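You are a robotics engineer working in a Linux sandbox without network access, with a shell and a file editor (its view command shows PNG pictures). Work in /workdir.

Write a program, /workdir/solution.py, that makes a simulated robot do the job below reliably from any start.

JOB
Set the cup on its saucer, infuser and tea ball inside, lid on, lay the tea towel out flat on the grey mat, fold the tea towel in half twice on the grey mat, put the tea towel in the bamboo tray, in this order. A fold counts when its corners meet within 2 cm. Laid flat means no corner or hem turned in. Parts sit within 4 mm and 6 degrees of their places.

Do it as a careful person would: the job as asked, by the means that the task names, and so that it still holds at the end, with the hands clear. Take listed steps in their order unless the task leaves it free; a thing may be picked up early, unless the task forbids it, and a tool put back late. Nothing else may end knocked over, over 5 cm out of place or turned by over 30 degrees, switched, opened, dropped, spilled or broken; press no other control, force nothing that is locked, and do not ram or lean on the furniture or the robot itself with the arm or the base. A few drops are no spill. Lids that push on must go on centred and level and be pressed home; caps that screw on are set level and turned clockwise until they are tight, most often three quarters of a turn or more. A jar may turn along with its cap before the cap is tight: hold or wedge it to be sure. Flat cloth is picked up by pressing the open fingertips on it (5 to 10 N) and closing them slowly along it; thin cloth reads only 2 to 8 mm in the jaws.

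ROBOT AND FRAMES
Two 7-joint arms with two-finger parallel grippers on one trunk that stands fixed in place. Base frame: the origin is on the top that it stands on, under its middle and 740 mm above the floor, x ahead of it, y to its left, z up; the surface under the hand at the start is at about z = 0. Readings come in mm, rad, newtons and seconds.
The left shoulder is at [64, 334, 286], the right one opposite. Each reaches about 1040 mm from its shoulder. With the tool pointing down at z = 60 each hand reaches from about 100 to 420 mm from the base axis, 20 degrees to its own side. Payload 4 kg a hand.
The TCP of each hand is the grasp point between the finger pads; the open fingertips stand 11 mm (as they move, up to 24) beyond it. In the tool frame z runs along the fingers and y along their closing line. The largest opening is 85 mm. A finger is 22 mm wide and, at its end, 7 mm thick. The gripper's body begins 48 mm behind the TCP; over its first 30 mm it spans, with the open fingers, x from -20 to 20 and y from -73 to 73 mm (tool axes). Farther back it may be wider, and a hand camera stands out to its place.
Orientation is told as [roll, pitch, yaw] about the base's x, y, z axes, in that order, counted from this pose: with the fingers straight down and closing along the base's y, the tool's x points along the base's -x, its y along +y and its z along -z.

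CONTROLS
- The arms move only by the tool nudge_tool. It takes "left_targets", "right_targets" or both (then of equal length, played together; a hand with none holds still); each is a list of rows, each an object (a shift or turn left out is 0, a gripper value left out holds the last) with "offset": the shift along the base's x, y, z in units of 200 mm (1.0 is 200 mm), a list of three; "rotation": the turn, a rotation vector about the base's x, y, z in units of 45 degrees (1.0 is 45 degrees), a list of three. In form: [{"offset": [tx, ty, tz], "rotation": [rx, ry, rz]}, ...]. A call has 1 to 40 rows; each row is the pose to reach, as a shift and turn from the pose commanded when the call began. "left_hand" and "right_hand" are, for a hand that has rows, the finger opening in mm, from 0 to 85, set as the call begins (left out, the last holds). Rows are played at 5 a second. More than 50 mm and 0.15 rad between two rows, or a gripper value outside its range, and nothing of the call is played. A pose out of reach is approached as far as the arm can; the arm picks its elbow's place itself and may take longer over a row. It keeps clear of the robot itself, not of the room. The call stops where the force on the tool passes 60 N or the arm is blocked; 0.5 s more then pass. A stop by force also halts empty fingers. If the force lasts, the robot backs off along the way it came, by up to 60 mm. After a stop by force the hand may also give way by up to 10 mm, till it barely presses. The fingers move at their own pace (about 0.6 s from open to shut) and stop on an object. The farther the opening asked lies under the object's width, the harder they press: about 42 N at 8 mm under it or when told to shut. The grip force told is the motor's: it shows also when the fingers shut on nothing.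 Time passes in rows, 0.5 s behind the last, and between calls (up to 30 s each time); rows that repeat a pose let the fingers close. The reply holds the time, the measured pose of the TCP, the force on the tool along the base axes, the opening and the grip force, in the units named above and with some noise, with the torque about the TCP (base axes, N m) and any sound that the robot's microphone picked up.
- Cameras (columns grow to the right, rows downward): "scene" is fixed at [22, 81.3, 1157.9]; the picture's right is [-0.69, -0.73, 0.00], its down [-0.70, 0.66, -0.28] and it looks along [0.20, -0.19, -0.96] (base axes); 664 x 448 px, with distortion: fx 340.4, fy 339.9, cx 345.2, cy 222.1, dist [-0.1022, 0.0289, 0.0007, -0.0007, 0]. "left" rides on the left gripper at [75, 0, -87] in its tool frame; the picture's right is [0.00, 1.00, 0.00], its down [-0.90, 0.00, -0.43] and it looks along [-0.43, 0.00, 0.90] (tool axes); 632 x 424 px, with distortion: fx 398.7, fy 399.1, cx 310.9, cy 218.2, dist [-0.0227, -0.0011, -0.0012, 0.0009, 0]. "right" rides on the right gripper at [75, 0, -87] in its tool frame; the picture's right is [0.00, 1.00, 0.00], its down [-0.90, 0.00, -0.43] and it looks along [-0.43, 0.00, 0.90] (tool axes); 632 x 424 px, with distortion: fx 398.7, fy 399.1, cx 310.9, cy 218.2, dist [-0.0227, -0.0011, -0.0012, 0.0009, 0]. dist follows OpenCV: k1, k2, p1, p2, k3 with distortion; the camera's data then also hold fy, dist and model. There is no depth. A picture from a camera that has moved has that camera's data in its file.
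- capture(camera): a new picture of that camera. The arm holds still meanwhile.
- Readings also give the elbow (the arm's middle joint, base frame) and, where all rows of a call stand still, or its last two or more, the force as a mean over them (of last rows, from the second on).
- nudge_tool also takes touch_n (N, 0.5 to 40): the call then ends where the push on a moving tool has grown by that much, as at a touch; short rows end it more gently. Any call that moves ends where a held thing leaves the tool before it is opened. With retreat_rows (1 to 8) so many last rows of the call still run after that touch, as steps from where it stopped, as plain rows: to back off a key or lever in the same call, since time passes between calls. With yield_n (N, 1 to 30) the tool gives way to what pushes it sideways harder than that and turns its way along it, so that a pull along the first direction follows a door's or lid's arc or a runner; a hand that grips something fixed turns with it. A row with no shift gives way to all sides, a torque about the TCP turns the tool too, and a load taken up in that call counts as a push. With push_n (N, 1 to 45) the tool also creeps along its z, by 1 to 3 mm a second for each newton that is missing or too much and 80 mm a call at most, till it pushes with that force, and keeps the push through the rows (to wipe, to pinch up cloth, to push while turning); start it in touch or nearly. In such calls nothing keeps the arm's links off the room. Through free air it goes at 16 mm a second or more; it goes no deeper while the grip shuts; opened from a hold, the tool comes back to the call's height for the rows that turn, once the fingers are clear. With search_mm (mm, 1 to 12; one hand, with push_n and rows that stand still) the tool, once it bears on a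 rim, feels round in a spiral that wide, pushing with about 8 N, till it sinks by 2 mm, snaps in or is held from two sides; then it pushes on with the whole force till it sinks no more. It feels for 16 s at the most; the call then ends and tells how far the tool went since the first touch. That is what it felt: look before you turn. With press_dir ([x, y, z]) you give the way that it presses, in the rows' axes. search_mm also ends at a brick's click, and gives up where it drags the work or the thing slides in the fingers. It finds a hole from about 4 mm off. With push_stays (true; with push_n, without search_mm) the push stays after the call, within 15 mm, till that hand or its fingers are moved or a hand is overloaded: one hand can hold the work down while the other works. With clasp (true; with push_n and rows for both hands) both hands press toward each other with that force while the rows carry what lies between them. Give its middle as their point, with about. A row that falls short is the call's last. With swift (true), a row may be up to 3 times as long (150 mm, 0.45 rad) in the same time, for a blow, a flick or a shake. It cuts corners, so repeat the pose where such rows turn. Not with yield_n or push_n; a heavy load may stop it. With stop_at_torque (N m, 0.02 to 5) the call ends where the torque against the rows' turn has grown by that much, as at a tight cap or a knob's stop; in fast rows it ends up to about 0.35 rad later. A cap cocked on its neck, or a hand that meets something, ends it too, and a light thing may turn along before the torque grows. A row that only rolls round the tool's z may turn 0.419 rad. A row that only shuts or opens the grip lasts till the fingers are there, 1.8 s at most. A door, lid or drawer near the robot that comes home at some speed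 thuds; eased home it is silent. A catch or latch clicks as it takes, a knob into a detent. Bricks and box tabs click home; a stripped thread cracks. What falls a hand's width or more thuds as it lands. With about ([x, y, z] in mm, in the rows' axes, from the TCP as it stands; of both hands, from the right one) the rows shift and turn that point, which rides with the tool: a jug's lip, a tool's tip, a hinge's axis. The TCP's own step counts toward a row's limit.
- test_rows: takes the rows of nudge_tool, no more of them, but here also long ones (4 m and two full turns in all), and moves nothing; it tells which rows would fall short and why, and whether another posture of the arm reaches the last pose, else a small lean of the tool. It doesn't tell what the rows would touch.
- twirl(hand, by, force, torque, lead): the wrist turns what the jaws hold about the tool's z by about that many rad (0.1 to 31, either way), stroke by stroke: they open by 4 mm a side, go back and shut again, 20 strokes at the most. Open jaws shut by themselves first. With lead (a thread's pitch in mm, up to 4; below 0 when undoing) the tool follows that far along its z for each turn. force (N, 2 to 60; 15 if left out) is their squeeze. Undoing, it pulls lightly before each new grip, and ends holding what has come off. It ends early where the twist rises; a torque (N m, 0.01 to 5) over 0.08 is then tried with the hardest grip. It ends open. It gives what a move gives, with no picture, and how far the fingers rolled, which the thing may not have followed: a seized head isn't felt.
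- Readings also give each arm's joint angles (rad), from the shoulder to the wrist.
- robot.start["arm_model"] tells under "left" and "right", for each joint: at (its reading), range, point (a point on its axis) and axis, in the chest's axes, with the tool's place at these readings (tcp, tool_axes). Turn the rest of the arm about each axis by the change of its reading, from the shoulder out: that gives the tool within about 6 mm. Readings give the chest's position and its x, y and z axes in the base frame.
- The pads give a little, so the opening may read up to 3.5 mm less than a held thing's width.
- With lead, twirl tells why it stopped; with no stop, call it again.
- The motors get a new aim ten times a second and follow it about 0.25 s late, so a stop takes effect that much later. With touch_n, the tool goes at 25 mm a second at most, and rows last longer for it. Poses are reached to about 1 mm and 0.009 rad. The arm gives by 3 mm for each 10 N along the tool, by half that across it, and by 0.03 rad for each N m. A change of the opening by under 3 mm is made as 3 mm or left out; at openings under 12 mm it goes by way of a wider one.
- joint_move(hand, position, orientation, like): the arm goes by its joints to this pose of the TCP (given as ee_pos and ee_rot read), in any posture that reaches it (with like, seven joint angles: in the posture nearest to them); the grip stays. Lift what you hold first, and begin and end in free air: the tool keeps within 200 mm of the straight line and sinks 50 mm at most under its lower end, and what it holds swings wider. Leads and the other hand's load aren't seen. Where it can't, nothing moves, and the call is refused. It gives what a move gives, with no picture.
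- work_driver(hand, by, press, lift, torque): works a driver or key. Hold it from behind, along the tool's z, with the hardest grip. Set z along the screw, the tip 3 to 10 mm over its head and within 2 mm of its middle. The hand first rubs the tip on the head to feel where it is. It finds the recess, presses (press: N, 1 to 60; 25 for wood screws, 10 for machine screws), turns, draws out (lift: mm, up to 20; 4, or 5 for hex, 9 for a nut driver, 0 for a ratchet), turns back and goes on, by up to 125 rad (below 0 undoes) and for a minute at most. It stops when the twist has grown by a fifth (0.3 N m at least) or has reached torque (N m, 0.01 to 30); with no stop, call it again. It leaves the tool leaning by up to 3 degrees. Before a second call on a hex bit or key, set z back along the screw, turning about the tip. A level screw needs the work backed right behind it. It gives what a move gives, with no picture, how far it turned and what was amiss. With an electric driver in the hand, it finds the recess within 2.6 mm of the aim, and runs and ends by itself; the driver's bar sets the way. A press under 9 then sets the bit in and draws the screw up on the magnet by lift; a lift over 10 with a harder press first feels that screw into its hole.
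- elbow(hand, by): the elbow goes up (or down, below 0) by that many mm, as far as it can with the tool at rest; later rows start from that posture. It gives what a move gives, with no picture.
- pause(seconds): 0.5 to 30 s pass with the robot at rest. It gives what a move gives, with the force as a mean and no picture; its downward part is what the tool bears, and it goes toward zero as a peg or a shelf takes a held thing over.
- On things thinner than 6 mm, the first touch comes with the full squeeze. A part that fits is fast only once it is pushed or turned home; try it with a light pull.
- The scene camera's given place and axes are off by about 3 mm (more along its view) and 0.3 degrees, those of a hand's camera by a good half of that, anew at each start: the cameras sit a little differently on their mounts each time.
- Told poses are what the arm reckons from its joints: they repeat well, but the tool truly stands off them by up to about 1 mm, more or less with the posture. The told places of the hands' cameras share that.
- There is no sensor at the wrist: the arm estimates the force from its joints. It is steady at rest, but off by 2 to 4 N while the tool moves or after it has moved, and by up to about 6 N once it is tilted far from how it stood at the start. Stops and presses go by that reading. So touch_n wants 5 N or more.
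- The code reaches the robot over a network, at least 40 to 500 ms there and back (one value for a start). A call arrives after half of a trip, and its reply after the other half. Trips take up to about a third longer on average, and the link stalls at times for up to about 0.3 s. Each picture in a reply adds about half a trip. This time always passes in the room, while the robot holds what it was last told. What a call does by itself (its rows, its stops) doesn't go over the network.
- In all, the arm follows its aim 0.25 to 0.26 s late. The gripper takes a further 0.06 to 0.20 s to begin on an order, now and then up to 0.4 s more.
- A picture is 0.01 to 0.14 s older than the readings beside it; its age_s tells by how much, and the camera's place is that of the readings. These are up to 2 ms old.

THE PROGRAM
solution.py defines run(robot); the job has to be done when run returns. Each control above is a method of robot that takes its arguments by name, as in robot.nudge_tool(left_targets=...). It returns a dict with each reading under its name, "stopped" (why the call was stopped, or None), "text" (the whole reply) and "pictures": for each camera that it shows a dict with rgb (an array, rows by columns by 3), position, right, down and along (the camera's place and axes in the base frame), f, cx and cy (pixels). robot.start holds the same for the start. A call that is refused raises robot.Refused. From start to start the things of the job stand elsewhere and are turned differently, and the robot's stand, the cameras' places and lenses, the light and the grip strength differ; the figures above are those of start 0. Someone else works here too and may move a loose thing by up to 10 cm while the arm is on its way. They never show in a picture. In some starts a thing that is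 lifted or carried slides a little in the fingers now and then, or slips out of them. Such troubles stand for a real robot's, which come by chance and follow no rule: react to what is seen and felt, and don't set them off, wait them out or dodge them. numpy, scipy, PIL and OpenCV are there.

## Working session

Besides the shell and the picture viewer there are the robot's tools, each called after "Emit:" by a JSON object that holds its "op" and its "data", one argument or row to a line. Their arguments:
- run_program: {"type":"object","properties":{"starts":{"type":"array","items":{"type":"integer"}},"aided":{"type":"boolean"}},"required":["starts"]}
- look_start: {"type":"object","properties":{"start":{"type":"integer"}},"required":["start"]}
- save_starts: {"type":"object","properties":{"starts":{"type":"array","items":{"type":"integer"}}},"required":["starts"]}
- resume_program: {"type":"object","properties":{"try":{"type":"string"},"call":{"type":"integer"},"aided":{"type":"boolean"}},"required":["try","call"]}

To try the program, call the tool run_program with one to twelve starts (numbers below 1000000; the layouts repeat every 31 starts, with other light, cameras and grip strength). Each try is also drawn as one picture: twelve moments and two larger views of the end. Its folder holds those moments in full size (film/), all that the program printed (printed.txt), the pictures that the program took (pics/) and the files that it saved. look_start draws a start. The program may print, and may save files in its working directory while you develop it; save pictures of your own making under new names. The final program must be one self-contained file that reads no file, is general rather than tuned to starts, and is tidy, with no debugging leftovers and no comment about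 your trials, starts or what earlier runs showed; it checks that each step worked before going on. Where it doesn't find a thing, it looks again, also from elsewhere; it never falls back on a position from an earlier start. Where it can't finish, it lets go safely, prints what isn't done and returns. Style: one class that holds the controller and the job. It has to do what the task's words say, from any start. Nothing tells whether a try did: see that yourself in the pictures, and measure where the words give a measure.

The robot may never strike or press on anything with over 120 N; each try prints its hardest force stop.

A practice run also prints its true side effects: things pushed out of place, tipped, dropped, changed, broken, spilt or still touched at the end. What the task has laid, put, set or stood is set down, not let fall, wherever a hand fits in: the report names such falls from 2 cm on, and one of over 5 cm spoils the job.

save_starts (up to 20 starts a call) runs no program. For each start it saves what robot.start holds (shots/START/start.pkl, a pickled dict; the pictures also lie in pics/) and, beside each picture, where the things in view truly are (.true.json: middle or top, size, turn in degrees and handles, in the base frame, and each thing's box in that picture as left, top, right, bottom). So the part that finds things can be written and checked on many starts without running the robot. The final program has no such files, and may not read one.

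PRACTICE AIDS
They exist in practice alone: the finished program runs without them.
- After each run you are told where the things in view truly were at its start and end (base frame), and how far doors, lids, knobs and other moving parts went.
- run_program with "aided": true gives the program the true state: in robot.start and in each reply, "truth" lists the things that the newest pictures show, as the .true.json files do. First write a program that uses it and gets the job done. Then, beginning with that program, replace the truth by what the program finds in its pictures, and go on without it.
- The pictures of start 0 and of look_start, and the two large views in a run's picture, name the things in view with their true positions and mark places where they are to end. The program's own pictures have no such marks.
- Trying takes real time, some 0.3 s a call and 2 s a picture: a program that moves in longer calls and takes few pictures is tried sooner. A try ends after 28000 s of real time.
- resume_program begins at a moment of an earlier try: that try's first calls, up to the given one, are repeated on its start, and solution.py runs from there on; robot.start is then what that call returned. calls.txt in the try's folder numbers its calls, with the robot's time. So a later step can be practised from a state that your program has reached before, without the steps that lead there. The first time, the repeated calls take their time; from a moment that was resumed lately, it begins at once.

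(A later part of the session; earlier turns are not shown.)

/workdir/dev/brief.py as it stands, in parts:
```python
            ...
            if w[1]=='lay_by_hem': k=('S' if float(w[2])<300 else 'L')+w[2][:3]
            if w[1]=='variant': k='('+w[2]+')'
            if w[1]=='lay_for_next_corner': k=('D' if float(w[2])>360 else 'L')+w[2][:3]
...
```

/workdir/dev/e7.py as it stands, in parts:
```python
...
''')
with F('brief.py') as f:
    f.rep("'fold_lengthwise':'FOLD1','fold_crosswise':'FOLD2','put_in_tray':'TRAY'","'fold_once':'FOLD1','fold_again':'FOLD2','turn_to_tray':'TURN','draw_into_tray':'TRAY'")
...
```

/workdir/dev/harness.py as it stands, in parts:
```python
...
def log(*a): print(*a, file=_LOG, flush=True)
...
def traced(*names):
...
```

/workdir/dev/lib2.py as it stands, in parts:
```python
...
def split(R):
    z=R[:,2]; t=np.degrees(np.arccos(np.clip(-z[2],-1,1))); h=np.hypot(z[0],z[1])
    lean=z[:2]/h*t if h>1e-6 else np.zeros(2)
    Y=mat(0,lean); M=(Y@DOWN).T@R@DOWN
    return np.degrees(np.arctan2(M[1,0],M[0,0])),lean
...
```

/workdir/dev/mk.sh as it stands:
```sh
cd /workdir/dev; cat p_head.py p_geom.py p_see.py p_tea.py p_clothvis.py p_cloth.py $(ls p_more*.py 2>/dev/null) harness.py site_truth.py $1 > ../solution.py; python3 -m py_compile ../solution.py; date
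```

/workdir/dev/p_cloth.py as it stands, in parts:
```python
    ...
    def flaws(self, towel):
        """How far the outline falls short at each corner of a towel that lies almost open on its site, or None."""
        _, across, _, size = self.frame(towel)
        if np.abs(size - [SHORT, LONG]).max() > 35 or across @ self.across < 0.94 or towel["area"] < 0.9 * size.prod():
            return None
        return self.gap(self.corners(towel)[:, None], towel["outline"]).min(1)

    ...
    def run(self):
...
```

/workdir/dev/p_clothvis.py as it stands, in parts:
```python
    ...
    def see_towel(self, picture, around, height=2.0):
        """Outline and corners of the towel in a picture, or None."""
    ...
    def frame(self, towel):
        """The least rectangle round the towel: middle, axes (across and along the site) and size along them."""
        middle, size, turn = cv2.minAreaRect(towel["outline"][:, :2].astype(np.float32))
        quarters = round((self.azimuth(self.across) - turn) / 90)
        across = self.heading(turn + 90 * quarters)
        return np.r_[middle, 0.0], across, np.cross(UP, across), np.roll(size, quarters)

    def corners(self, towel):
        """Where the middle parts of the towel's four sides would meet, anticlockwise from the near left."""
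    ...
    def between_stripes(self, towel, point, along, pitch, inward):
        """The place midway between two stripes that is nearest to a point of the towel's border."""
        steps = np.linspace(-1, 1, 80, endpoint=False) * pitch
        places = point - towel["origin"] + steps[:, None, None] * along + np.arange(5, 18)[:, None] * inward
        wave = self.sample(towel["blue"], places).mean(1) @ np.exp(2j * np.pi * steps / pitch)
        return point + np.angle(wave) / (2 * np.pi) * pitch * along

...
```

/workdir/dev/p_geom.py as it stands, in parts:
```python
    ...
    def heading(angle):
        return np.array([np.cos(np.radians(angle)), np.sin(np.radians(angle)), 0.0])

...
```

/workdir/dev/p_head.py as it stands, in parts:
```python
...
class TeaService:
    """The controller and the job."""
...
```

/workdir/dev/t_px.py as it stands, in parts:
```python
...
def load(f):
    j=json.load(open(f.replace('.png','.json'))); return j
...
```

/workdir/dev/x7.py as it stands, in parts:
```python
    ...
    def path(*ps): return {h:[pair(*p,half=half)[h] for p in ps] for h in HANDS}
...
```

Emit:
{"op": "resume_program", "data": {
  "try": "061_start1",
  "call": 71,
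  "aided": true
}}

```text
start 1: the program ran to its end; ended at 220 s after 22 calls; force stops 0; side effects: none; picture: runs/098_start1/film.png
truly, at the start (base frame, mm): wooden saucer middle [117.0, -133.0, 8.0], turned -60.0 degrees; tall tea cup middle [160.0, 39.0, 39.0], turned 42.0 degrees; tea infuser middle [99.0, 108.0, 29.0], turned 42.0 degrees; tea ball middle [170.0, 171.0, 16.0], turned 42.0 degrees; tea cup lid middle [231.0, 103.0, 19.0], turned 42.0 degrees; tea towel middle [531.0, -667.0, 18.0], its own corners [[549.0, -780.0, 1.0], [497.0, -696.0, 3.0], [507.0, -511.0, 1.0], [498.0, -713.0, 6.0]], 20% lying open; grey mat top [300.0, -223.0, 0.0], turned 135.0 degrees; towel basket top [629.0, -344.0, 4.0], turned 134.0 degrees; bamboo tray middle [629.0, -344.0, 14.0], turned 134.0 degrees
truly, at the end (base frame, mm): wooden saucer middle [117.0, -133.0, 8.0], turned -60.0 degrees; tall tea cup middle [160.0, 39.0, 39.0], turned 42.0 degrees; tea infuser middle [99.0, 108.0, 29.0], turned 42.0 degrees; tea cup lid middle [231.0, 103.0, 19.0], turned 42.0 degrees; tea towel middle [390.0, -102.0, 4.0], its own corners [[490.0, -86.0, 5.0], [499.0, -99.0, 10.0], [501.0, -104.0, 12.0], [498.0, -101.0, 3.0]], 26% lying open; grey mat top [300.0, -223.0, 0.0], turned 135.0 degrees; towel basket top [629.0, -344.0, 4.0], turned 134.0 degrees; bamboo tray middle [629.0, -344.0, 14.0], turned 134.0 degrees; black tray middle [164.0, 103.0, 7.0], turned 132.0 degrees
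variant {'dz': 12, 'deep': 32}
([[249, 287, 2], [543, 286, 2], [547, 283, 1], [250, 286, 1]], 0.51, 10.0) [301.4 180.2]
arch 85.1 [[274, 242, 2], [515, 238, 1], [519, 235, 1], [276, 242, 1]]
open 75.2 [[275, 241, 2], [515, 238, 1], [518, 234, 1], [276, 241, 1]]
shut 4.5 [[295, 250, 2], [495, 246, 1], [496, 244, 1], [292, 248, 1]]
hang 4.5 [[513, 283, 25], [560, 277, 29], [528, 274, 16], [525, 279, 18]]
('spread 21 3d 22', [[407, 286, 5], [423, 283, 10], [428, 281, 12], [424, 281, 3]]) [154.4 178.3]
```

Emit:
{"op": "resume_program", "data": {
  "try": "061_start1",
  "call": 71,
  "aided": true
}}

```text
start 1: the program ran to its end; ended at 219 s after 22 calls; force stops 0; side effects: none; picture: runs/099_start1/film.png
truly, at the start (base frame, mm): wooden saucer middle [117.0, -133.0, 8.0], turned -60.0 degrees; tall tea cup middle [160.0, 39.0, 39.0], turned 42.0 degrees; tea infuser middle [99.0, 108.0, 29.0], turned 42.0 degrees; tea ball middle [170.0, 171.0, 16.0], turned 42.0 degrees; tea cup lid middle [231.0, 103.0, 19.0], turned 42.0 degrees; tea towel middle [531.0, -667.0, 18.0], its own corners [[549.0, -780.0, 1.0], [497.0, -696.0, 3.0], [507.0, -511.0, 1.0], [498.0, -713.0, 6.0]], 20% lying open; grey mat top [300.0, -223.0, 0.0], turned 135.0 degrees; towel basket top [629.0, -344.0, 4.0], turned 134.0 degrees; bamboo tray middle [629.0, -344.0, 14.0], turned 134.0 degrees
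truly, at the end (base frame, mm): wooden saucer middle [117.0, -133.0, 8.0], turned -60.0 degrees; tall tea cup middle [160.0, 39.0, 39.0], turned 42.0 degrees; tea infuser middle [99.0, 108.0, 29.0], turned 42.0 degrees; tea cup lid middle [231.0, 103.0, 19.0], turned 42.0 degrees; tea towel middle [390.0, -100.0, 4.0], its own corners [[496.0, -89.0, 1.0], [499.0, -92.0, 6.0], [502.0, -98.0, 8.0], [497.0, -99.0, 1.0]], 26% lying open; grey mat top [300.0, -223.0, 0.0], turned 135.0 degrees; towel basket top [629.0, -344.0, 4.0], turned 134.0 degrees; bamboo tray middle [629.0, -344.0, 14.0], turned 134.0 degrees; black tray middle [164.0, 103.0, 7.0], turned 132.0 degrees
variant {'dz': 20, 'deep': 24}
([[249, 287, 2], [543, 286, 2], [547, 283, 1], [250, 286, 1]], 0.51, 10.0) [301.4 180.2]
arch 85.1 [[272, 243, 2], [516, 239, 1], [520, 235, 1], [274, 243, 1]]
open 75.2 [[272, 243, 2], [515, 238, 2], [519, 235, 1], [274, 243, 1]]
shut 4.5 [[288, 247, 2], [492, 247, 2], [491, 245, 1], [284, 245, 1]]
hang 4.0 [[502, 279, 26], [555, 279, 28], [528, 276, 16], [515, 275, 15]]
('spread 11 3d 13', [[414, 288, 1], [418, 288, 6], [424, 286, 8], [421, 281, 1]]) [154.  177.4]
```

```bash
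cd /workdir/dev; cat > mp.py <<'E'
import sys,glob,cv2,numpy as np
# mp.py run,run,.. idx,idx,.. scale   (indices into the run's sorted pics, negative from the end)
rows=[]
for r in sys.argv[1].split(','):
    fs=sorted(glob.glob(f'/workdir/runs/{r}*/pics/*.png')); ims=[]
    for i in map(int,sys.argv[2].split(',')):
        im=cv2.imread(fs[i]); im=cv2.resize(im,(int(632*float(sys.argv[3])),int(424*float(sys.argv[3]))),interpolation=cv2.INTER_AREA)
        cv2.putText(im,r[:12]+' '+fs[i].split('/')[-1][:-4],(3,14),0,.5,(0,255,255),1); ims.append(im)
    rows.append(np.hstack(ims))
cv2.imwrite('o.png',np.vstack(rows))
E
python3 mp.py 097,098,099 -5,-4,-3,-2,-1 0.62
```

```text
(no output)
```

View /workdir/dev/o.png

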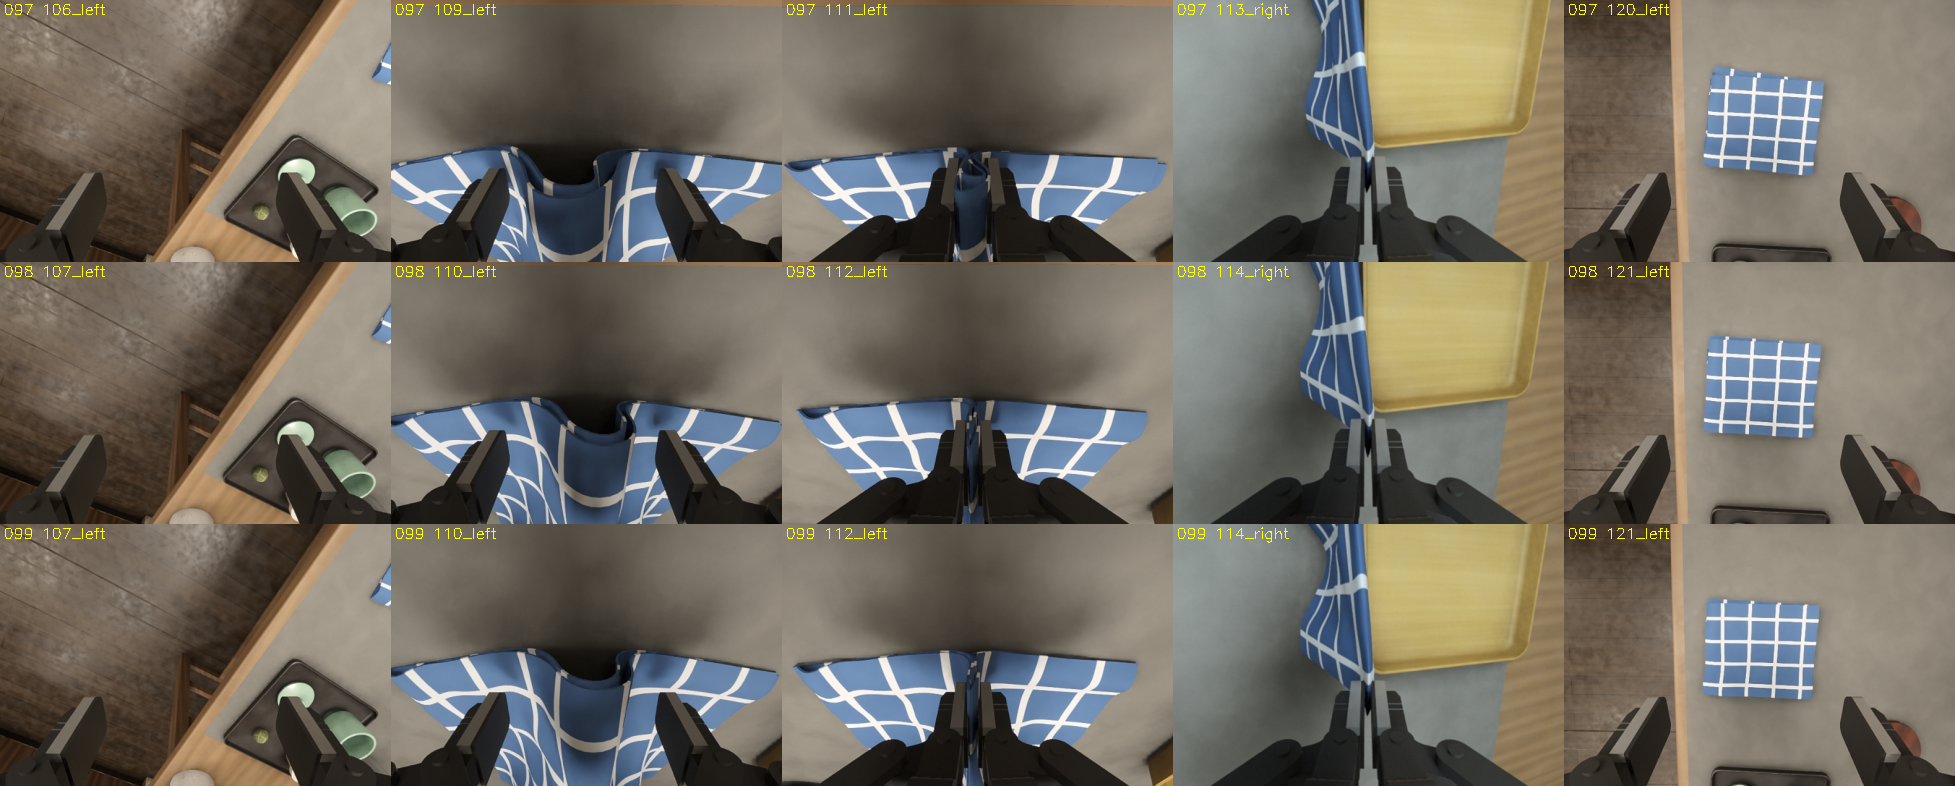

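```bash
cd /workdir/dev; cat > z1.py <<'E'
traced('find_parts','pick_up','set_down','put_back','check_stack','line_up','drag_by_corner','stretch_and_lay','pinch','pull_taut','lay_for_next_corner','lay_by_hem','search_towel','fold_once','fold_again','turn_to_tray','draw_into_tray','second_corner','best_hem_hold','take_open_hem','catch_flap')
def experiment(s):
    n=int(os.getcwd().split('start')[-1])
    s.V=dict(s.V,**[dict(dz=17,deep=27),dict(dz=22,deep=22)][n%2]); log('>> variant',s.V['dz'])
    s.LIMIT=520; s.run(); log('DONE',s.state['time_s'])
E
python3 - <<'E'
s=open('brief.py').read()
s=s.replace("            if w[1]=='variant'","            if w[1]=='take_open_hem': k='far' if w[2]=='1' else 'near'\n            if w[1]=='catch_flap': k='catch'+w[2][0].upper()\n            if w[1]=='variant'")
open('brief.py','w').write(s)
import pickle,glob,sys
E
bash mk.sh z1.py; cat > t1.py <<'E'
import sys,pickle,glob,numpy as np,os
os.chdir('/tmp'); sys.path.insert(0,'/workdir'); import solution as S
s=S.TeaService.__new__(S.TeaService); s.across=s.heading(-45); s.along=s.heading(45)
for f in ['20/v09_131','25/v09_108','31/v06_129','33/v08_118','44/v08_110','44/v23_235','61/v12_200']:
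    d=pickle.load(open('/workdir/runs/083_start'+f+'.pkl','rb')); t=s.see_towel(d['picture'],d['around'])
    _,ac,al,_=s.frame(t); c=s.corners(t); out=[]
    for inward,hem in ((ac,c[[0,3]]),(-ac,c[[1,2]])):
        m=s.between_stripes(t,hem.mean(0),al,.12*360,inward); out+=[round((m-hem.mean(0))@al,1), round((hem[1]-m)@al,1)]
    print(f,out,s.flaws(t))
E
python3 t1.py
```

```text
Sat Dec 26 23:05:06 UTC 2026
20/v09_131 [np.float64(-4.7), np.float64(179.9), np.float64(-5.1), np.float64(179.4)] [2.3 5.4 3.7 6.6]
25/v09_108 [np.float64(-3.0), np.float64(177.6), np.float64(-1.2), np.float64(176.1)] [1.9 4.8 2.4 2.5]
31/v06_129 [np.float64(-1.7), np.float64(179.2), np.float64(-0.9), np.float64(176.0)] [2.9 2.6 7.1 2.6]
33/v08_118 [np.float64(-1.4), np.float64(178.1), np.float64(0.7), np.float64(177.4)] [5.9 6.4 0.6 3. ]
44/v08_110 [np.float64(-6.2), np.float64(177.0), np.float64(-1.9), np.float64(176.9)] [3.5 5.1 6.1 1.6]
44/v23_235 [np.float64(-2.9), np.float64(177.4), np.float64(-3.6), np.float64(179.0)] [2.4 2.2 2.5 3.2]
61/v12_200 [np.float64(-1.3), np.float64(177.2), np.float64(-5.7), np.float64(178.5)] [6.6 2.3 2.3 2.3]
```

Emit:
{"op": "run_program", "data": {
  "starts": [125,127,129,131,134,136,138,142,145,148,151,153],
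  "aided": true
}}

```text
start 125: the program ran to its end; ended at 598 s after 297 calls; force stops 0; side effects: none; picture: runs/100_start125/film.png
truly, at the start (base frame, mm): wooden saucer middle [117.0, -133.0, 8.0], turned -60.0 degrees; tall tea cup middle [160.0, 39.0, 39.0], turned 42.0 degrees; tea infuser middle [99.0, 108.0, 29.0], turned 42.0 degrees; tea ball middle [170.0, 171.0, 16.0], turned 42.0 degrees; tea cup lid middle [231.0, 103.0, 19.0], turned 42.0 degrees; tea towel middle [531.0, -667.0, 18.0], its own corners [[549.0, -780.0, 1.0], [497.0, -696.0, 3.0], [507.0, -511.0, 1.0], [498.0, -713.0, 6.0]], 20% lying open; grey mat top [300.0, -223.0, 0.0], turned 135.0 degrees; towel basket top [629.0, -344.0, 4.0], turned 134.0 degrees; bamboo tray middle [629.0, -344.0, 14.0], turned 134.0 degrees; black tray middle [164.0, 103.0, 7.0], turned 132.0 degrees
truly, at the end (base frame, mm): wooden saucer middle [117.0, -134.0, 8.0], turned -60.0 degrees; tall tea cup middle [117.0, -134.0, 40.0], turned 42.0 degrees; tea infuser middle [117.0, -134.0, 61.0], turned 40.0 degrees; tea cup lid middle [117.0, -134.0, 94.0], turned 42.0 degrees; tea towel middle [600.0, -343.0, 14.0], its own corners [[594.0, -259.0, 10.0], [559.0, -252.0, 20.0], [582.0, -233.0, 5.0], [582.0, -255.0, 12.0]], 24% lying open; grey mat top [300.0, -223.0, 0.0], turned 135.0 degrees; towel basket top [629.0, -344.0, 4.0], turned 134.0 degrees; black tray middle [164.0, 103.0, 7.0], turned 132.0 degrees; bamboo tray middle [629.0, -344.0, 14.0], turned 134.0 degrees
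Not done: lay out, fold and put away the towel (time).

start 127: the program ran to its end; ended at 565 s after 277 calls; force stops 0; side effects: none; picture: runs/100_start127/film.png
truly, at the start (base frame, mm): wooden saucer middle [113.0, -109.0, 8.0], turned -88.0 degrees; tall tea cup middle [202.0, 17.0, 39.0], turned 46.0 degrees; tea infuser middle [136.0, 81.0, 29.0], turned 46.0 degrees; tea ball middle [202.0, 150.0, 16.0], turned 46.0 degrees; tea cup lid middle [268.0, 86.0, 19.0], turned 46.0 degrees; tea towel middle [502.0, -641.0, 18.0], its own corners [[600.0, -746.0, 1.0], [485.0, -674.0, 5.0], [484.0, -491.0, 1.0], [378.0, -657.0, 1.0]], 26% lying open; grey mat top [300.0, -223.0, 0.0], turned 135.0 degrees; towel basket top [638.0, -355.0, 4.0], turned 137.0 degrees; bamboo tray middle [638.0, -355.0, 14.0], turned 137.0 degrees; black tray middle [201.0, 81.0, 7.0], turned 136.0 degrees
truly, at the end (base frame, mm): wooden saucer middle [113.0, -109.0, 8.0], turned -88.0 degrees; tall tea cup middle [113.0, -110.0, 40.0], turned 42.0 degrees; tea cup lid middle [113.0, -112.0, 94.0], turned 46.0 degrees; tea towel middle [623.0, -347.0, 12.0], its own corners [[556.0, -276.0, 22.0], [625.0, -269.0, 21.0], [616.0, -242.0, 7.0], [607.0, -250.0, 14.0]], 26% lying open; grey mat top [300.0, -223.0, 0.0], turned 135.0 degrees; towel basket top [638.0, -355.0, 4.0], turned 137.0 degrees; black tray middle [201.0, 81.0, 7.0], turned 136.0 degrees; bamboo tray middle [638.0, -355.0, 14.0], turned 137.0 degrees
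Not done: lay out, fold and put away the towel (time).

start 129: the program ran to its end; ended at 536 s after 245 calls; force stops 0; side effects: none; picture: runs/100_start129/film.png
truly, at the start (base frame, mm): wooden saucer middle [135.0, -119.0, 8.0], turned 115.0 degrees; tall tea cup middle [181.0, 44.0, 39.0], turned 46.0 degrees; tea infuser middle [115.0, 108.0, 29.0], turned 46.0 degrees; tea ball middle [180.0, 176.0, 16.0], turned 46.0 degrees; tea cup lid middle [247.0, 113.0, 19.0], turned 46.0 degrees; tea towel middle [475.0, -642.0, 17.0], its own corners [[579.0, -726.0, 1.0], [470.0, -665.0, 1.0], [389.0, -542.0, 1.0], [386.0, -724.0, 1.0]], 32% lying open; grey mat top [300.0, -223.0, 0.0], turned 135.0 degrees; towel basket top [623.0, -352.0, 4.0], turned 133.0 degrees; bamboo tray middle [623.0, -352.0, 14.0], turned 133.0 degrees
truly, at the end (base frame, mm): wooden saucer middle [135.0, -119.0, 8.0], turned 115.0 degrees; tall tea cup middle [136.0, -120.0, 40.0], turned 46.0 degrees; tea infuser middle [136.0, -120.0, 61.0], turned 46.0 degrees; tea cup lid middle [137.0, -121.0, 94.0], turned 46.0 degrees; tea towel middle [326.0, -210.0, 4.0], its own corners [[180.0, -193.0, 1.0], [376.0, -382.0, 4.0], [537.0, -170.0, 1.0], [313.0, -12.0, 1.0]], 79% lying open; grey mat top [300.0, -223.0, 0.0], turned 135.0 degrees; towel basket top [623.0, -352.0, 4.0], turned 133.0 degrees; black tray middle [180.0, 108.0, 7.0], turned 136.0 degrees; bamboo tray middle [623.0, -352.0, 14.0], turned 133.0 degrees
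Not done: lay out, fold and put away the towel (time).

start 131: the program ran to its end; ended at 571 s after 250 calls; force stops 0; side effects: none; picture: runs/100_start131/film.png
truly, at the start (base frame, mm): wooden saucer middle [73.0, -134.0, 8.0], turned -56.0 degrees; tall tea cup middle [213.0, 26.0, 39.0], turned 48.0 degrees; tea infuser middle [145.0, 87.0, 29.0], turned 48.0 degrees; tea ball middle [208.0, 158.0, 16.0], turned 48.0 degrees; tea cup lid middle [276.0, 97.0, 19.0], turned 48.0 degrees; tea towel middle [500.0, -614.0, 22.0], its own corners [[539.0, -705.0, 1.0], [477.0, -616.0, 1.0], [482.0, -472.0, 2.0], [453.0, -681.0, 22.0]], 19% lying open; grey mat top [300.0, -223.0, 0.0], turned 135.0 degrees; towel basket top [606.0, -327.0, 4.0], turned 138.0 degrees; bamboo tray middle [606.0, -327.0, 14.0], turned 138.0 degrees
truly, at the end (base frame, mm): wooden saucer middle [73.0, -134.0, 8.0], turned -56.0 degrees; tall tea cup middle [74.0, -136.0, 40.0], turned 48.0 degrees; tea infuser middle [73.0, -136.0, 61.0], turned 48.0 degrees; tea cup lid middle [74.0, -136.0, 94.0], turned 48.0 degrees; tea towel middle [320.0, -183.0, 3.0], its own corners [[544.0, -110.0, 8.0], [286.0, 4.0, 1.0], [106.0, -245.0, 16.0], [324.0, -381.0, 3.0]], 82% lying open; grey mat top [300.0, -223.0, 0.0], turned 135.0 degrees; towel basket top [606.0, -327.0, 4.0], turned 138.0 degrees; black tray middle [210.0, 89.0, 7.0], turned 138.0 degrees; bamboo tray middle [606.0, -327.0, 14.0], turned 138.0 degrees
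Not done: lay out, fold and put away the towel (time).

start 134: the program ran to its end; ended at 326 s after 172 calls; force stops 0; side effects: none; picture: runs/100_start134/film.png
truly, at the start (base frame, mm): wooden saucer middle [89.0, -119.0, 8.0], turned -100.0 degrees; tall tea cup middle [209.0, 31.0, 39.0], turned 59.0 degrees; tea infuser middle [131.0, 78.0, 29.0], turned 59.0 degrees; tea ball middle [179.0, 159.0, 16.0], turned 59.0 degrees; tea cup lid middle [258.0, 112.0, 19.0], turned 59.0 degrees; tea towel middle [581.0, -656.0, 18.0], its own corners [[640.0, -762.0, 1.0], [571.0, -669.0, 1.0], [521.0, -505.0, 1.0], [599.0, -690.0, 46.0]], 21% lying open; grey mat top [300.0, -223.0, 0.0], turned 135.0 degrees; towel basket top [621.0, -339.0, 4.0], turned 136.0 degrees; black tray middle [194.0, 92.0, 7.0], turned 149.0 degrees; bamboo tray middle [621.0, -339.0, 14.0], turned 136.0 degrees
truly, at the end (base frame, mm): wooden saucer middle [89.0, -119.0, 8.0], turned -100.0 degrees; tall tea cup middle [89.0, -120.0, 40.0], turned 59.0 degrees; tea cup lid middle [88.0, -120.0, 94.0], turned 59.0 degrees; tea towel middle [619.0, -330.0, 10.0], its own corners [[600.0, -221.0, 7.0], [628.0, -227.0, 15.0], [632.0, -221.0, 5.0], [615.0, -221.0, 16.0]], 26% lying open; grey mat top [300.0, -223.0, 0.0], turned 135.0 degrees; towel basket top [621.0, -339.0, 4.0], turned 136.0 degrees; black tray middle [194.0, 92.0, 7.0], turned 149.0 degrees; bamboo tray middle [621.0, -339.0, 14.0], turned 136.0 degrees

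start 136: the program ran to its end; ended at 388 s after 196 calls; force stops 0; side effects: none; picture: runs/100_start136/film.png
truly, at the start (base frame, mm): wooden saucer middle [120.0, -109.0, 8.0], turned 180.0 degrees; tall tea cup middle [193.0, 30.0, 39.0], turned 42.0 degrees; tea infuser middle [131.0, 99.0, 29.0], turned 42.0 degrees; tea ball middle [202.0, 162.0, 16.0], turned 42.0 degrees; tea cup lid middle [263.0, 94.0, 19.0], turned 42.0 degrees; tea towel middle [512.0, -603.0, 18.0], its own corners [[577.0, -720.0, 1.0], [515.0, -625.0, 1.0], [523.0, -476.0, 1.0], [602.0, -557.0, 3.0]], 25% lying open; grey mat top [301.0, -223.0, 0.0], turned 135.0 degrees; towel basket top [615.0, -346.0, 4.0], turned 135.0 degrees; bamboo tray middle [615.0, -346.0, 14.0], turned 135.0 degrees
truly, at the end (base frame, mm): wooden saucer middle [120.0, -109.0, 8.0], turned 180.0 degrees; tall tea cup middle [120.0, -109.0, 40.0], turned 42.0 degrees; tea cup lid middle [121.0, -108.0, 94.0], turned 42.0 degrees; tea towel middle [605.0, -341.0, 12.0], its own corners [[609.0, -235.0, 23.0], [596.0, -240.0, 5.0], [564.0, -262.0, 18.0], [604.0, -242.0, 24.0]], 24% lying open; grey mat top [301.0, -223.0, 0.0], turned 135.0 degrees; towel basket top [615.0, -346.0, 4.0], turned 135.0 degrees; black tray middle [196.0, 94.0, 7.0], turned 132.0 degrees; bamboo tray middle [615.0, -346.0, 14.0], turned 135.0 degrees

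start 138: the program ran to its end; ended at 679 s after 304 calls; force stops 0; side effects: none; picture: runs/100_start138/film.png
truly, at the start (base frame, mm): wooden saucer middle [84.0, -143.0, 8.0], turned 170.0 degrees; tall tea cup middle [173.0, 40.0, 39.0], turned 45.0 degrees; tea infuser middle [108.0, 105.0, 29.0], turned 45.0 degrees; tea ball middle [176.0, 172.0, 16.0], turned 45.0 degrees; tea cup lid middle [241.0, 107.0, 19.0], turned 45.0 degrees; tea towel middle [516.0, -639.0, 16.0], its own corners [[584.0, -740.0, 1.0], [527.0, -654.0, 1.0], [444.0, -512.0, 1.0], [581.0, -571.0, 1.0]], 24% lying open; grey mat top [300.0, -223.0, 0.0], turned 135.0 degrees; towel basket top [615.0, -347.0, 4.0], turned 135.0 degrees; bamboo tray middle [615.0, -347.0, 14.0], turned 135.0 degrees
truly, at the end (base frame, mm): wooden saucer middle [84.0, -143.0, 8.0], turned 170.0 degrees; tall tea cup middle [83.0, -144.0, 40.0], turned 45.0 degrees; tea infuser middle [83.0, -145.0, 61.0], turned 45.0 degrees; tea cup lid middle [84.0, -145.0, 94.0], turned 45.0 degrees; tea towel middle [594.0, -350.0, 14.0], its own corners [[623.0, -256.0, 5.0], [518.0, -281.0, 25.0], [542.0, -274.0, 28.0], [600.0, -254.0, 5.0]], 26% lying open; grey mat top [300.0, -223.0, 0.0], turned 135.0 degrees; towel basket top [615.0, -346.0, 4.0], turned 135.0 degrees; black tray middle [174.0, 103.0, 7.0], turned 135.0 degrees; bamboo tray middle [615.0, -346.0, 14.0], turned 135.0 degrees
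Not done: lay out, fold and put away the towel (time).

start 142: the program ran to its end; ended at 606 s after 305 calls; force stops 0; side effects: none; picture: runs/100_start142/film.png
truly, at the start (base frame, mm): wooden saucer middle [76.0, -134.0, 8.0], turned -114.0 degrees; tall tea cup middle [186.0, 23.0, 39.0], turned 46.0 degrees; tea infuser middle [121.0, 87.0, 29.0], turned 46.0 degrees; tea ball middle [187.0, 155.0, 16.0], turned 46.0 degrees; tea cup lid middle [253.0, 91.0, 19.0], turned 46.0 degrees; tea towel middle [479.0, -577.0, 18.0], its own corners [[527.0, -696.0, 1.0], [475.0, -591.0, 1.0], [412.0, -427.0, 1.0], [569.0, -546.0, 1.0]], 28% lying open; grey mat top [301.0, -223.0, 0.0], turned 135.0 degrees; towel basket top [631.0, -351.0, 4.0], turned 136.0 degrees; bamboo tray middle [631.0, -351.0, 14.0], turned 136.0 degrees
truly, at the end (base frame, mm): wooden saucer middle [76.0, -134.0, 8.0], turned -114.0 degrees; tall tea cup middle [76.0, -135.0, 40.0], turned 45.0 degrees; tea infuser middle [76.0, -134.0, 61.0], turned 46.0 degrees; tea cup lid middle [77.0, -135.0, 94.0], turned 45.0 degrees; tea towel middle [321.0, -166.0, 4.0], its own corners [[318.0, 0.0, 7.0], [520.0, -84.0, 1.0], [350.0, -392.0, 1.0], [191.0, -204.0, 20.0]], 85% lying open; grey mat top [301.0, -223.0, 0.0], turned 135.0 degrees; towel basket top [631.0, -351.0, 4.0], turned 136.0 degrees; black tray middle [186.0, 86.0, 7.0], turned 136.0 degrees; bamboo tray middle [631.0, -351.0, 14.0], turned 136.0 degrees
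Not done: lay out, fold and put away the towel (time).

start 145: the program ran to its end; ended at 548 s after 241 calls; force stops 0; side effects: none; picture: runs/100_start145/film.png
truly, at the start (base frame, mm): wooden saucer middle [111.0, -116.0, 8.0], turned -131.0 degrees; tall tea cup middle [162.0, 50.0, 39.0], turned 44.0 degrees; tea infuser middle [98.0, 116.0, 29.0], turned 44.0 degrees; tea ball middle [166.0, 182.0, 16.0], turned 44.0 degrees; tea cup lid middle [231.0, 116.0, 19.0], turned 44.0 degrees; tea towel middle [493.0, -587.0, 18.0], its own corners [[548.0, -686.0, 1.0], [511.0, -594.0, 1.0], [427.0, -446.0, 1.0], [567.0, -536.0, 1.0]], 24% lying open; grey mat top [301.0, -223.0, 0.0], turned 135.0 degrees; towel basket top [649.0, -377.0, 4.0], turned 133.0 degrees; black tray middle [163.0, 114.0, 7.0], turned 134.0 degrees; bamboo tray middle [649.0, -377.0, 14.0], turned 133.0 degrees
truly, at the end (base frame, mm): wooden saucer middle [111.0, -116.0, 8.0], turned -131.0 degrees; tall tea cup middle [112.0, -116.0, 40.0], turned 44.0 degrees; tea cup lid middle [113.0, -115.0, 94.0], turned 45.0 degrees; tea towel middle [620.0, -368.0, 12.0], its own corners [[633.0, -275.0, 24.0], [535.0, -335.0, 28.0], [564.0, -278.0, 46.0], [618.0, -269.0, 5.0]], 27% lying open; grey mat top [301.0, -223.0, 0.0], turned 135.0 degrees; towel basket top [649.0, -377.0, 4.0], turned 133.0 degrees; bamboo tray middle [649.0, -377.0, 14.0], turned 133.0 degrees; black tray middle [163.0, 114.0, 7.0], turned 134.0 degrees
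Not done: lay out, fold and put away the towel (time).

start 148: the program ran to its end; ended at 473 s after 205 calls; force stops 0; side effects: none; picture: runs/100_start148/film.png
truly, at the start (base frame, mm): wooden saucer middle [113.0, -56.0, 8.0], turned -45.0 degrees; tall tea cup middle [181.0, 75.0, 39.0], turned 44.0 degrees; tea infuser middle [117.0, 141.0, 29.0], turned 44.0 degrees; tea ball middle [186.0, 207.0, 16.0], turned 44.0 degrees; tea cup lid middle [250.0, 140.0, 19.0], turned 44.0 degrees; tea towel middle [510.0, -555.0, 20.0], its own corners [[589.0, -675.0, 1.0], [495.0, -571.0, 1.0], [466.0, -434.0, 1.0], [534.0, -566.0, 44.0]], 19% lying open; grey mat top [300.0, -152.0, 0.0], turned 135.0 degrees; towel basket top [616.0, -257.0, 4.0], turned 133.0 degrees; black tray middle [182.0, 138.0, 7.0], turned 134.0 degrees; bamboo tray middle [616.0, -257.0, 14.0], turned 133.0 degrees
truly, at the end (base frame, mm): wooden saucer middle [113.0, -57.0, 8.0], turned -45.0 degrees; tall tea cup middle [113.0, -56.0, 40.0], turned 44.0 degrees; tea infuser middle [114.0, -55.0, 61.0], turned 45.0 degrees; tea cup lid middle [114.0, -55.0, 94.0], turned 44.0 degrees; tea towel middle [612.0, -258.0, 10.0], its own corners [[604.0, -146.0, 10.0], [611.0, -149.0, 13.0], [613.0, -160.0, 25.0], [594.0, -152.0, 5.0]], 25% lying open; grey mat top [300.0, -152.0, 0.0], turned 135.0 degrees; towel basket top [616.0, -257.0, 4.0], turned 133.0 degrees; black tray middle [182.0, 138.0, 7.0], turned 134.0 degrees; bamboo tray middle [616.0, -257.0, 14.0], turned 133.0 degrees

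start 151: the program ran to its end; ended at 581 s after 247 calls; force stops 0; side effects: none; picture: runs/100_start151/film.png
truly, at the start (base frame, mm): wooden saucer middle [84.0, -126.0, 8.0], turned 147.0 degrees; tall tea cup middle [177.0, 29.0, 39.0], turned 40.0 degrees; tea infuser middle [117.0, 100.0, 29.0], turned 40.0 degrees; tea ball middle [190.0, 161.0, 16.0], turned 40.0 degrees; tea cup lid middle [249.0, 91.0, 19.0], turned 40.0 degrees; tea towel middle [528.0, -606.0, 18.0], its own corners [[549.0, -719.0, 11.0], [507.0, -616.0, 1.0], [506.0, -455.0, 1.0], [546.0, -637.0, 24.0]], 23% lying open; grey mat top [300.0, -223.0, 0.0], turned 135.0 degrees; towel basket top [597.0, -321.0, 4.0], turned 132.0 degrees; bamboo tray middle [597.0, -321.0, 14.0], turned 132.0 degrees; black tray middle [182.0, 93.0, 7.0], turned 130.0 degrees
truly, at the end (base frame, mm): wooden saucer middle [84.0, -126.0, 8.0], turned 147.0 degrees; tall tea cup middle [83.0, -127.0, 40.0], turned 40.0 degrees; tea infuser middle [84.0, -126.0, 61.0], turned 40.0 degrees; tea cup lid middle [83.0, -125.0, 94.0], turned 40.0 degrees; tea towel middle [575.0, -313.0, 12.0], its own corners [[579.0, -223.0, 23.0], [496.0, -248.0, 42.0], [527.0, -244.0, 43.0], [586.0, -223.0, 5.0]], 26% lying open; grey mat top [300.0, -223.0, 0.0], turned 135.0 degrees; towel basket top [597.0, -321.0, 4.0], turned 132.0 degrees; black tray middle [182.0, 93.0, 7.0], turned 130.0 degrees; bamboo tray middle [597.0, -321.0, 14.0], turned 132.0 degrees
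Not done: lay out, fold and put away the towel (time).

start 153: the program ran to its end; ended at 582 s after 250 calls; force stops 0; side effects: none; picture: runs/100_start153/film.png
truly, at the start (base frame, mm): wooden saucer middle [117.0, -117.0, 8.0], turned -51.0 degrees; tall tea cup middle [201.0, 35.0, 39.0], turned 56.0 degrees; tea infuser middle [125.0, 86.0, 29.0], turned 56.0 degrees; tea ball middle [179.0, 165.0, 16.0], turned 56.0 degrees; tea cup lid middle [255.0, 113.0, 19.0], turned 56.0 degrees; tea towel middle [550.0, -651.0, 19.0], its own corners [[627.0, -769.0, 1.0], [526.0, -683.0, 4.0], [551.0, -486.0, 4.0], [499.0, -698.0, 1.0]], 26% lying open; grey mat top [300.0, -223.0, 0.0], turned 135.0 degrees; towel basket top [608.0, -330.0, 4.0], turned 135.0 degrees; bamboo tray middle [608.0, -330.0, 14.0], turned 135.0 degrees; black tray middle [189.0, 97.0, 7.0], turned 146.0 degrees
truly, at the end (base frame, mm): wooden saucer middle [117.0, -117.0, 8.0], turned -51.0 degrees; tall tea cup middle [118.0, -118.0, 40.0], turned 56.0 degrees; tea infuser middle [119.0, -118.0, 61.0], turned 57.0 degrees; tea cup lid middle [119.0, -118.0, 94.0], turned 56.0 degrees; tea towel middle [590.0, -316.0, 13.0], its own corners [[569.0, -228.0, 25.0], [626.0, -223.0, 5.0], [638.0, -229.0, 20.0], [550.0, -242.0, 30.0]], 27% lying open; grey mat top [300.0, -223.0, 0.0], turned 135.0 degrees; towel basket top [608.0, -330.0, 4.0], turned 135.0 degrees; black tray middle [189.0, 97.0, 7.0], turned 146.0 degrees; bamboo tray middle [608.0, -330.0, 14.0], turned 135.0 degrees
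Not done: lay out, fold and put away the towel (time).
```

```bash
cd /workdir/dev; python3 brief.py 100; grep -H "TRUE" ../runs/100_start*/log.txt | sed 's/..\/runs\/100_start//; s/\/log.txt[:-]//' | cut -c1-150
```

```text
125: (22) search #73:20 DRAG #81:34 D424 #93:52 S254 #105:94 search #109:94 far S269 #123:97 OK FOLD1 #136:51 spread=12 FOLD2 #151:27 spread=16 TURN #153:27 #159:27 spread=17 TRAY #173:27 spread=89 !! the fold came out crooked search #177:27 DRAG #185:34 L333 #197:52 S241 #209:78 search #213:78 S271 #227:90 far S287 #241:99 OK FOLD1 #254:51 spread=4 FOLD2 #270:29 spread=56 TURN #272:29 #278:29 spread=57 TRAY #292:24 spread=37 !! the fold came out crooked search #296:24 DONE 597.7 real 2272
127: (22) !! stopped in row 4 (left hand): the held thing left the too search #79:26 DRAG #88:51 D450 #100:53 L331 #112:86 S236 SHORT! #124:77 search #128:77 S291 #142:77 S256 #157:72 DRAG #167:45 D462 #179:52 L336 #191:92 S242 #203:83 search #207:83 far S252 #221:97 OK FOLD1 #234:51 spread=33 FOLD2 #250:26 spread=43 TURN #252:26 #258:27 spread=43 TRAY #272:26 spread=71 !! the fold came out crooked search #276:26 DONE 565.4 real 2095
129: (22) !! stopped in row 5 (left hand): the held thing left the too search #79:32 DRAG #87:49 S261 #99:99 OK FOLD1 #112:50 spread=5 FOLD2 #128:26 spread=29 TURN #130:26 #136:27 spread=29 TRAY #150:25 spread=86 !! the fold came out crooked search #154:25 DRAG #162:23 S187 #174:28 DRAG #184:28 L357 #196:44 !! no second corner is in reach #201:45 S254 #215:61 S256 #229:68 S269 #244:79 DONE 535.6 real 2085
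131: (22) search #68:19 DRAG #76:36 D462 #88:53 L311 #100:72 S268 #112:73 search #116:73 S249 #130:97 search #134:97 OK FOLD1 #147:50 spread=15 FOLD2 !! the towel is not in the fingers search #160:49 S283 #175:50 DRAG #185:28 S264 #197:54 S274 #211:57 DRAG #221:41 D457 #233:47 S236 #245:82 search #249:82 DONE 570.8 real 2047
134: (17) search #68:21 DRAG #76:47 D453 #88:53 S253 #100:94 search #104:94 #106:94 far S271 #120:97 OK FOLD1 #133:50 spread=8 FOLD2 #149:26 spread=15 TURN #151:26 #157:26 spread=15 TRAY #171:26 spread=32 DONE 325.6 real 1348
136: (17) search #68:25 DRAG #76:45 D438 #88:50 L311 #100:73 S254 #112:73 search #116:73 S226 #130:96 far S273 #144:100 OK FOLD1 #157:52 spread=4 FOLD2 #173:26 spread=42 TURN #175:26 #181:26 spread=40 TRAY #195:24 spread=53 DONE 387.8 real 1573
138: (17) search #68:24 DRAG #76:52 D433 #88:50 L319 #100:92 S258 #112:84 S249 #127:98 search #131:98 #133:98 far S277 #147:91 far S270 #161:100 OK FOLD1 #174:51 spread=14 FOLD2 #190:26 spread=29 TURN #192:26 #198:25 spread=29 TRAY #212:25 spread=73 !! the fold came out crooked search #216:25 DRAG #224:41 D440 #237:51 S273 #249:97 OK FOLD1 #262:51 spread=21 FOLD2 #277:26 spread=26 TURN #279:26 #285:25 spread=24 TRAY #299:26 spread=110 !! the fold came out crooked search #303:26 DONE 678.8 real 2360
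142: (17) search #68:28 DRAG #76:46 D425 #89:54 L324 #101:88 S245 #113:82 S268 #127:99 far catchL S272 #143:92 far S275 #157:99 near catchR S274 #174:100 search #178:100 #180:100 far S274 #194:93 DRAG #204:47 D423 #216:50 S267 #228:76 S274 #242:80 S289 #256:83 search #260:83 DRAG #268:48 D398 #280:47 L317 #292:91 S257 #304:85 DONE 605.9 real 2276
145: (22) search #68:24 DRAG !! the towel is not in the fingers #77:24 search #81:24 DRAG #89:40 D448 #101:51 L321 #113:85 S224 #125:82 S204 #139:82 DRAG #148:50 D452 #160:54 S246 #172:88 far S272 #186:99 OK FOLD1 #199:52 spread=8 FOLD2 #214:26 spread=62 TURN #216:26 #222:26 spread=58 TRAY #236:27 spread=115 !! the fold came out crooked search #240:27 DONE 548.0 real 1956
148: (17) search #68:19 DRAG #76:43 D465 #88:52 !! the towel is not in the fingers #103:32 DRAG #112:52 D431 #124:53 S256 #136:89 search #140:89 S265 #154:98 OK FOLD1 #167:51 spread=14 FOLD2 #182:26 spread=19 TURN #184:26 #190:26 spread=20 TRAY #204:25 spread=29 DONE 472.8 real 1798
151: (22) search #73:23 DRAG #81:35 D372 #93:49 L330 #105:35 !! no second corner is in reach #110:36 DRAG #120:31 SHORT! !! fell short SHORT! SHORT! SHORT! SHORT! #127:32 DRAG #137:43 D434 #149:48 L301 #161:78 S213 #173:80 search #177:80 S200 #191:98 OK FOLD1 #204:50 spread=20 FOLD2 #220:26 spread=25 TURN #222:26 #228:26 spread=22 TRAY #242:26 spread=100 !! the fold came out crooked search #246:26 DONE 581.1 real 2126
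153: (22) search #68:26 DRAG #77:42 D448 #89:49 L303 #101:89 S256 #113:82 far catchL S249 #130:98 search #134:98 #136:98 #138:98 far S283 #152:91 far S270 #166:99 near S271 #180:98 far S278 #194:96 OK FOLD1 #207:53 spread=6 FOLD2 #223:26 spread=27 TURN #225:26 #231:26 spread=24 TRAY #245:27 spread=90 !! the fold came out crooked search #249:27 DONE 581.5 real 2005
125   TRUE fold_once spread 12 [[-1, -6], [-1, -1], [3, 10]] 0.51 12.0
125   TRUE fold_again spread 16 [[8, -5, -6, 3], [-4, 3, 0, 1], [1, 1, 1, 15]] 0.27 18.0
125   TRUE turn_to_tray spread 17 [[7, -4, -6, 4], [-4, 4, 0, 0], [1, 1, 1, 15]] 0.27 17.0
125   TRUE draw_into_tray spread 89 [[36, 8, -26, -18], [-30, -12, 14, 27], [52, 45, 5, 19]] 0.27 52.0
125   TRUE fold_once spread 4 [[2, -1], [-2, 1], [2, 1]] 0.51 11.0
125   TRUE fold_again spread 56 [[-4, -27, 11, 19], [9, 19, -14, -13], [1, 1, 3, 3]] 0.29 20.0
125   TRUE turn_to_tray spread 57 [[-4, -26, 10, 20], [8, 20, -15, -13], [1, 1, 3, 3]] 0.29 21.0
125   TRUE draw_into_tray spread 37 [[13, -15, 3, -1], [-16, -7, 5, 17], [20, 5, 12, 10]] 0.24 32.0
127   TRUE fold_once spread 33 [[18, -18], [-4, -13], [27, 5]] 0.51 28.0
127   TRUE fold_again spread 43 [[24, -5, -18, -2], [-10, -5, -6, 20], [1, 14, 10, 19]] 0.26 24.0
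127   TRUE turn_to_tray spread 43 [[24, -5, -18, 0], [-10, -5, -4, 19], [1, 14, 10, 18]] 0.27 24.0
127   TRUE draw_into_tray spread 71 [[42, -11, -23, -8], [-23, -2, 0, 24], [22, 14, 7, 21]] 0.26 33.0
129   TRUE fold_once spread 5 [[4, 2], [-1, 4], [2, 3]] 0.5 15.0
129   TRUE fold_again spread 29 [[16, -4, -7, -4], [-7, -1, 5, 2], [1, 1, 15, 14]] 0.26 19.0
129   TRUE turn_to_tray spread 29 [[16, -4, -7, -5], [-7, 0, 5, 2], [1, 1, 15, 13]] 0.27 19.0
129   TRUE draw_into_tray spread 86 [[34, 9, -21, -22], [-32, -26, 30, 29], [47, 49, 26, 28]] 0.25 49.0
131   TRUE fold_once spread 15 [[-12, -8], [5, -5], [2, 12]] 0.5 15.0
134   TRUE fold_once spread 8 [[-2, -6], [2, 2], [1, 4]] 0.5 10.0
134   TRUE fold_again spread 15 [[7, -4, -7, 4], [-1, 3, -2, 0], [3, 2, 2, 10]] 0.26 16.0
134   TRUE turn_to_tray spread 15 [[7, -4, -7, 5], [-2, 4, -1, -1], [3, 2, 2, 11]] 0.26 16.0
134   TRUE draw_into_tray spread 32 [[13, 2, -11, -4], [-13, -4, 7, 9], [7, 16, 5, 15]] 0.26 30.0
136   TRUE fold_once spread 4 [[1, -4], [1, 1], [1, 1]] 0.52 14.0
136   TRUE fold_again spread 42 [[24, 2, -18, -8], [-5, 16, -5, -5], [3, 1, 4, 5]] 0.26 20.0
136   TRUE turn_to_tray spread 40 [[23, 2, -17, -8], [-6, 17, -6, -5], [3, 1, 6, 7]] 0.26 19.0
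136   TRUE draw_into_tray spread 53 [[33, -5, -18, -10], [-9, -1, 4, 6], [18, 5, 23, 24]] 0.24 39.0
138   TRUE fold_once spread 14 [[6, 4], [1, 2], [13, 2]] 0.51 14.0
138   TRUE fold_again spread 29 [[11, 15, -14, -12], [2, 0, 3, -5], [7, 15, 13, 23]] 0.26 25.0
138   TRUE turn_to_tray spread 29 [[10, 15, -14, -11], [2, 0, 2, -5], [7, 16, 16, 27]] 0.25 27.0
138   TRUE draw_into_tray spread 73 [[35, 14, -19, -30], [-18, -1, 9, 11], [5, 26, 5, 17]] 0.25 33.0
138   TRUE fold_once spread 21 [[16, 4], [-1, -1], [13, 0]] 0.51 14.0
138   TRUE fold_again spread 26 [[7, 10, -11, -6], [-5, 6, 0, -1], [1, 17, 19, 23]] 0.26 26.0
138   TRUE turn_to_tray spread 24 [[5, 11, -11, -5], [-5, 6, 0, -1], [1, 16, 18, 22]] 0.25 26.0
138   TRUE draw_into_tray spread 110 [[51, 27, -31, -48], [-21, -11, 8, 24], [25, 28, 5, 5]] 0.26 40.0
145   TRUE fold_once spread 8 [[6, 1], [1, 1], [4, 8]] 0.52 13.0
145   TRUE fold_again spread 62 [[43, -15, -18, -10], [0, -1, 4, -2], [8, 4, 2, 21]] 0.26 24.0
145   TRUE turn_to_tray spread 58 [[40, -14, -17, -8], [-2, 0, 4, -1], [6, 6, 3, 22]] 0.26 22.0
145   TRUE draw_into_tray spread 115 [[66, 2, -33, -35], [-22, -26, 16, 32], [28, 46, 5, 24]] 0.27 46.0
148   TRUE fold_once spread 14 [[4, -4], [-1, 1], [10, 13]] 0.51 14.0
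148   TRUE fold_again spread 19 [[9, -2, -6, -1], [-2, -2, 4, 0], [1, 5, 7, 18]] 0.26 18.0
148   TRUE turn_to_tray spread 20 [[8, -2, -6, 0], [-1, -3, 4, 0], [1, 5, 7, 19]] 0.26 19.0
148   TRUE draw_into_tray spread 29 [[8, -3, -6, 0], [-8, -5, 2, 11], [5, 10, 13, 25]] 0.25 31.0
151   TRUE fold_once spread 20 [[11, -3], [0, 6], [16, 17]] 0.5 22.0
151   TRUE fold_again spread 25 [[9, -5, -7, 3], [-5, 2, 6, -4], [1, 7, 8, 25]] 0.26 25.0
151   TRUE turn_to_tray spread 22 [[8, -6, -5, 4], [-5, 2, 7, -4], [1, 5, 7, 23]] 0.26 23.0
151   TRUE draw_into_tray spread 100 [[36, 18, -29, -25], [-38, -13, 29, 23], [42, 43, 5, 23]] 0.26 43.0
153   TRUE fold_once spread 6 [[6, -1], [1, -1], [0, 2]] 0.53 10.0
153   TRUE fold_again spread 27 [[11, 1, -11, -1], [-7, 8, -2, 0], [12, 18, 14, 35]] 0.26 35.0
153   TRUE turn_to_tray spread 24 [[9, 1, -11, 1], [-5, 8, -2, -1], [13, 19, 14, 35]] 0.26 35.0
153   TRUE draw_into_tray spread 90 [[45, 22, -30, -37], [-14, -16, 9, 20], [30, 25, 5, 20]] 0.27 32.0
```

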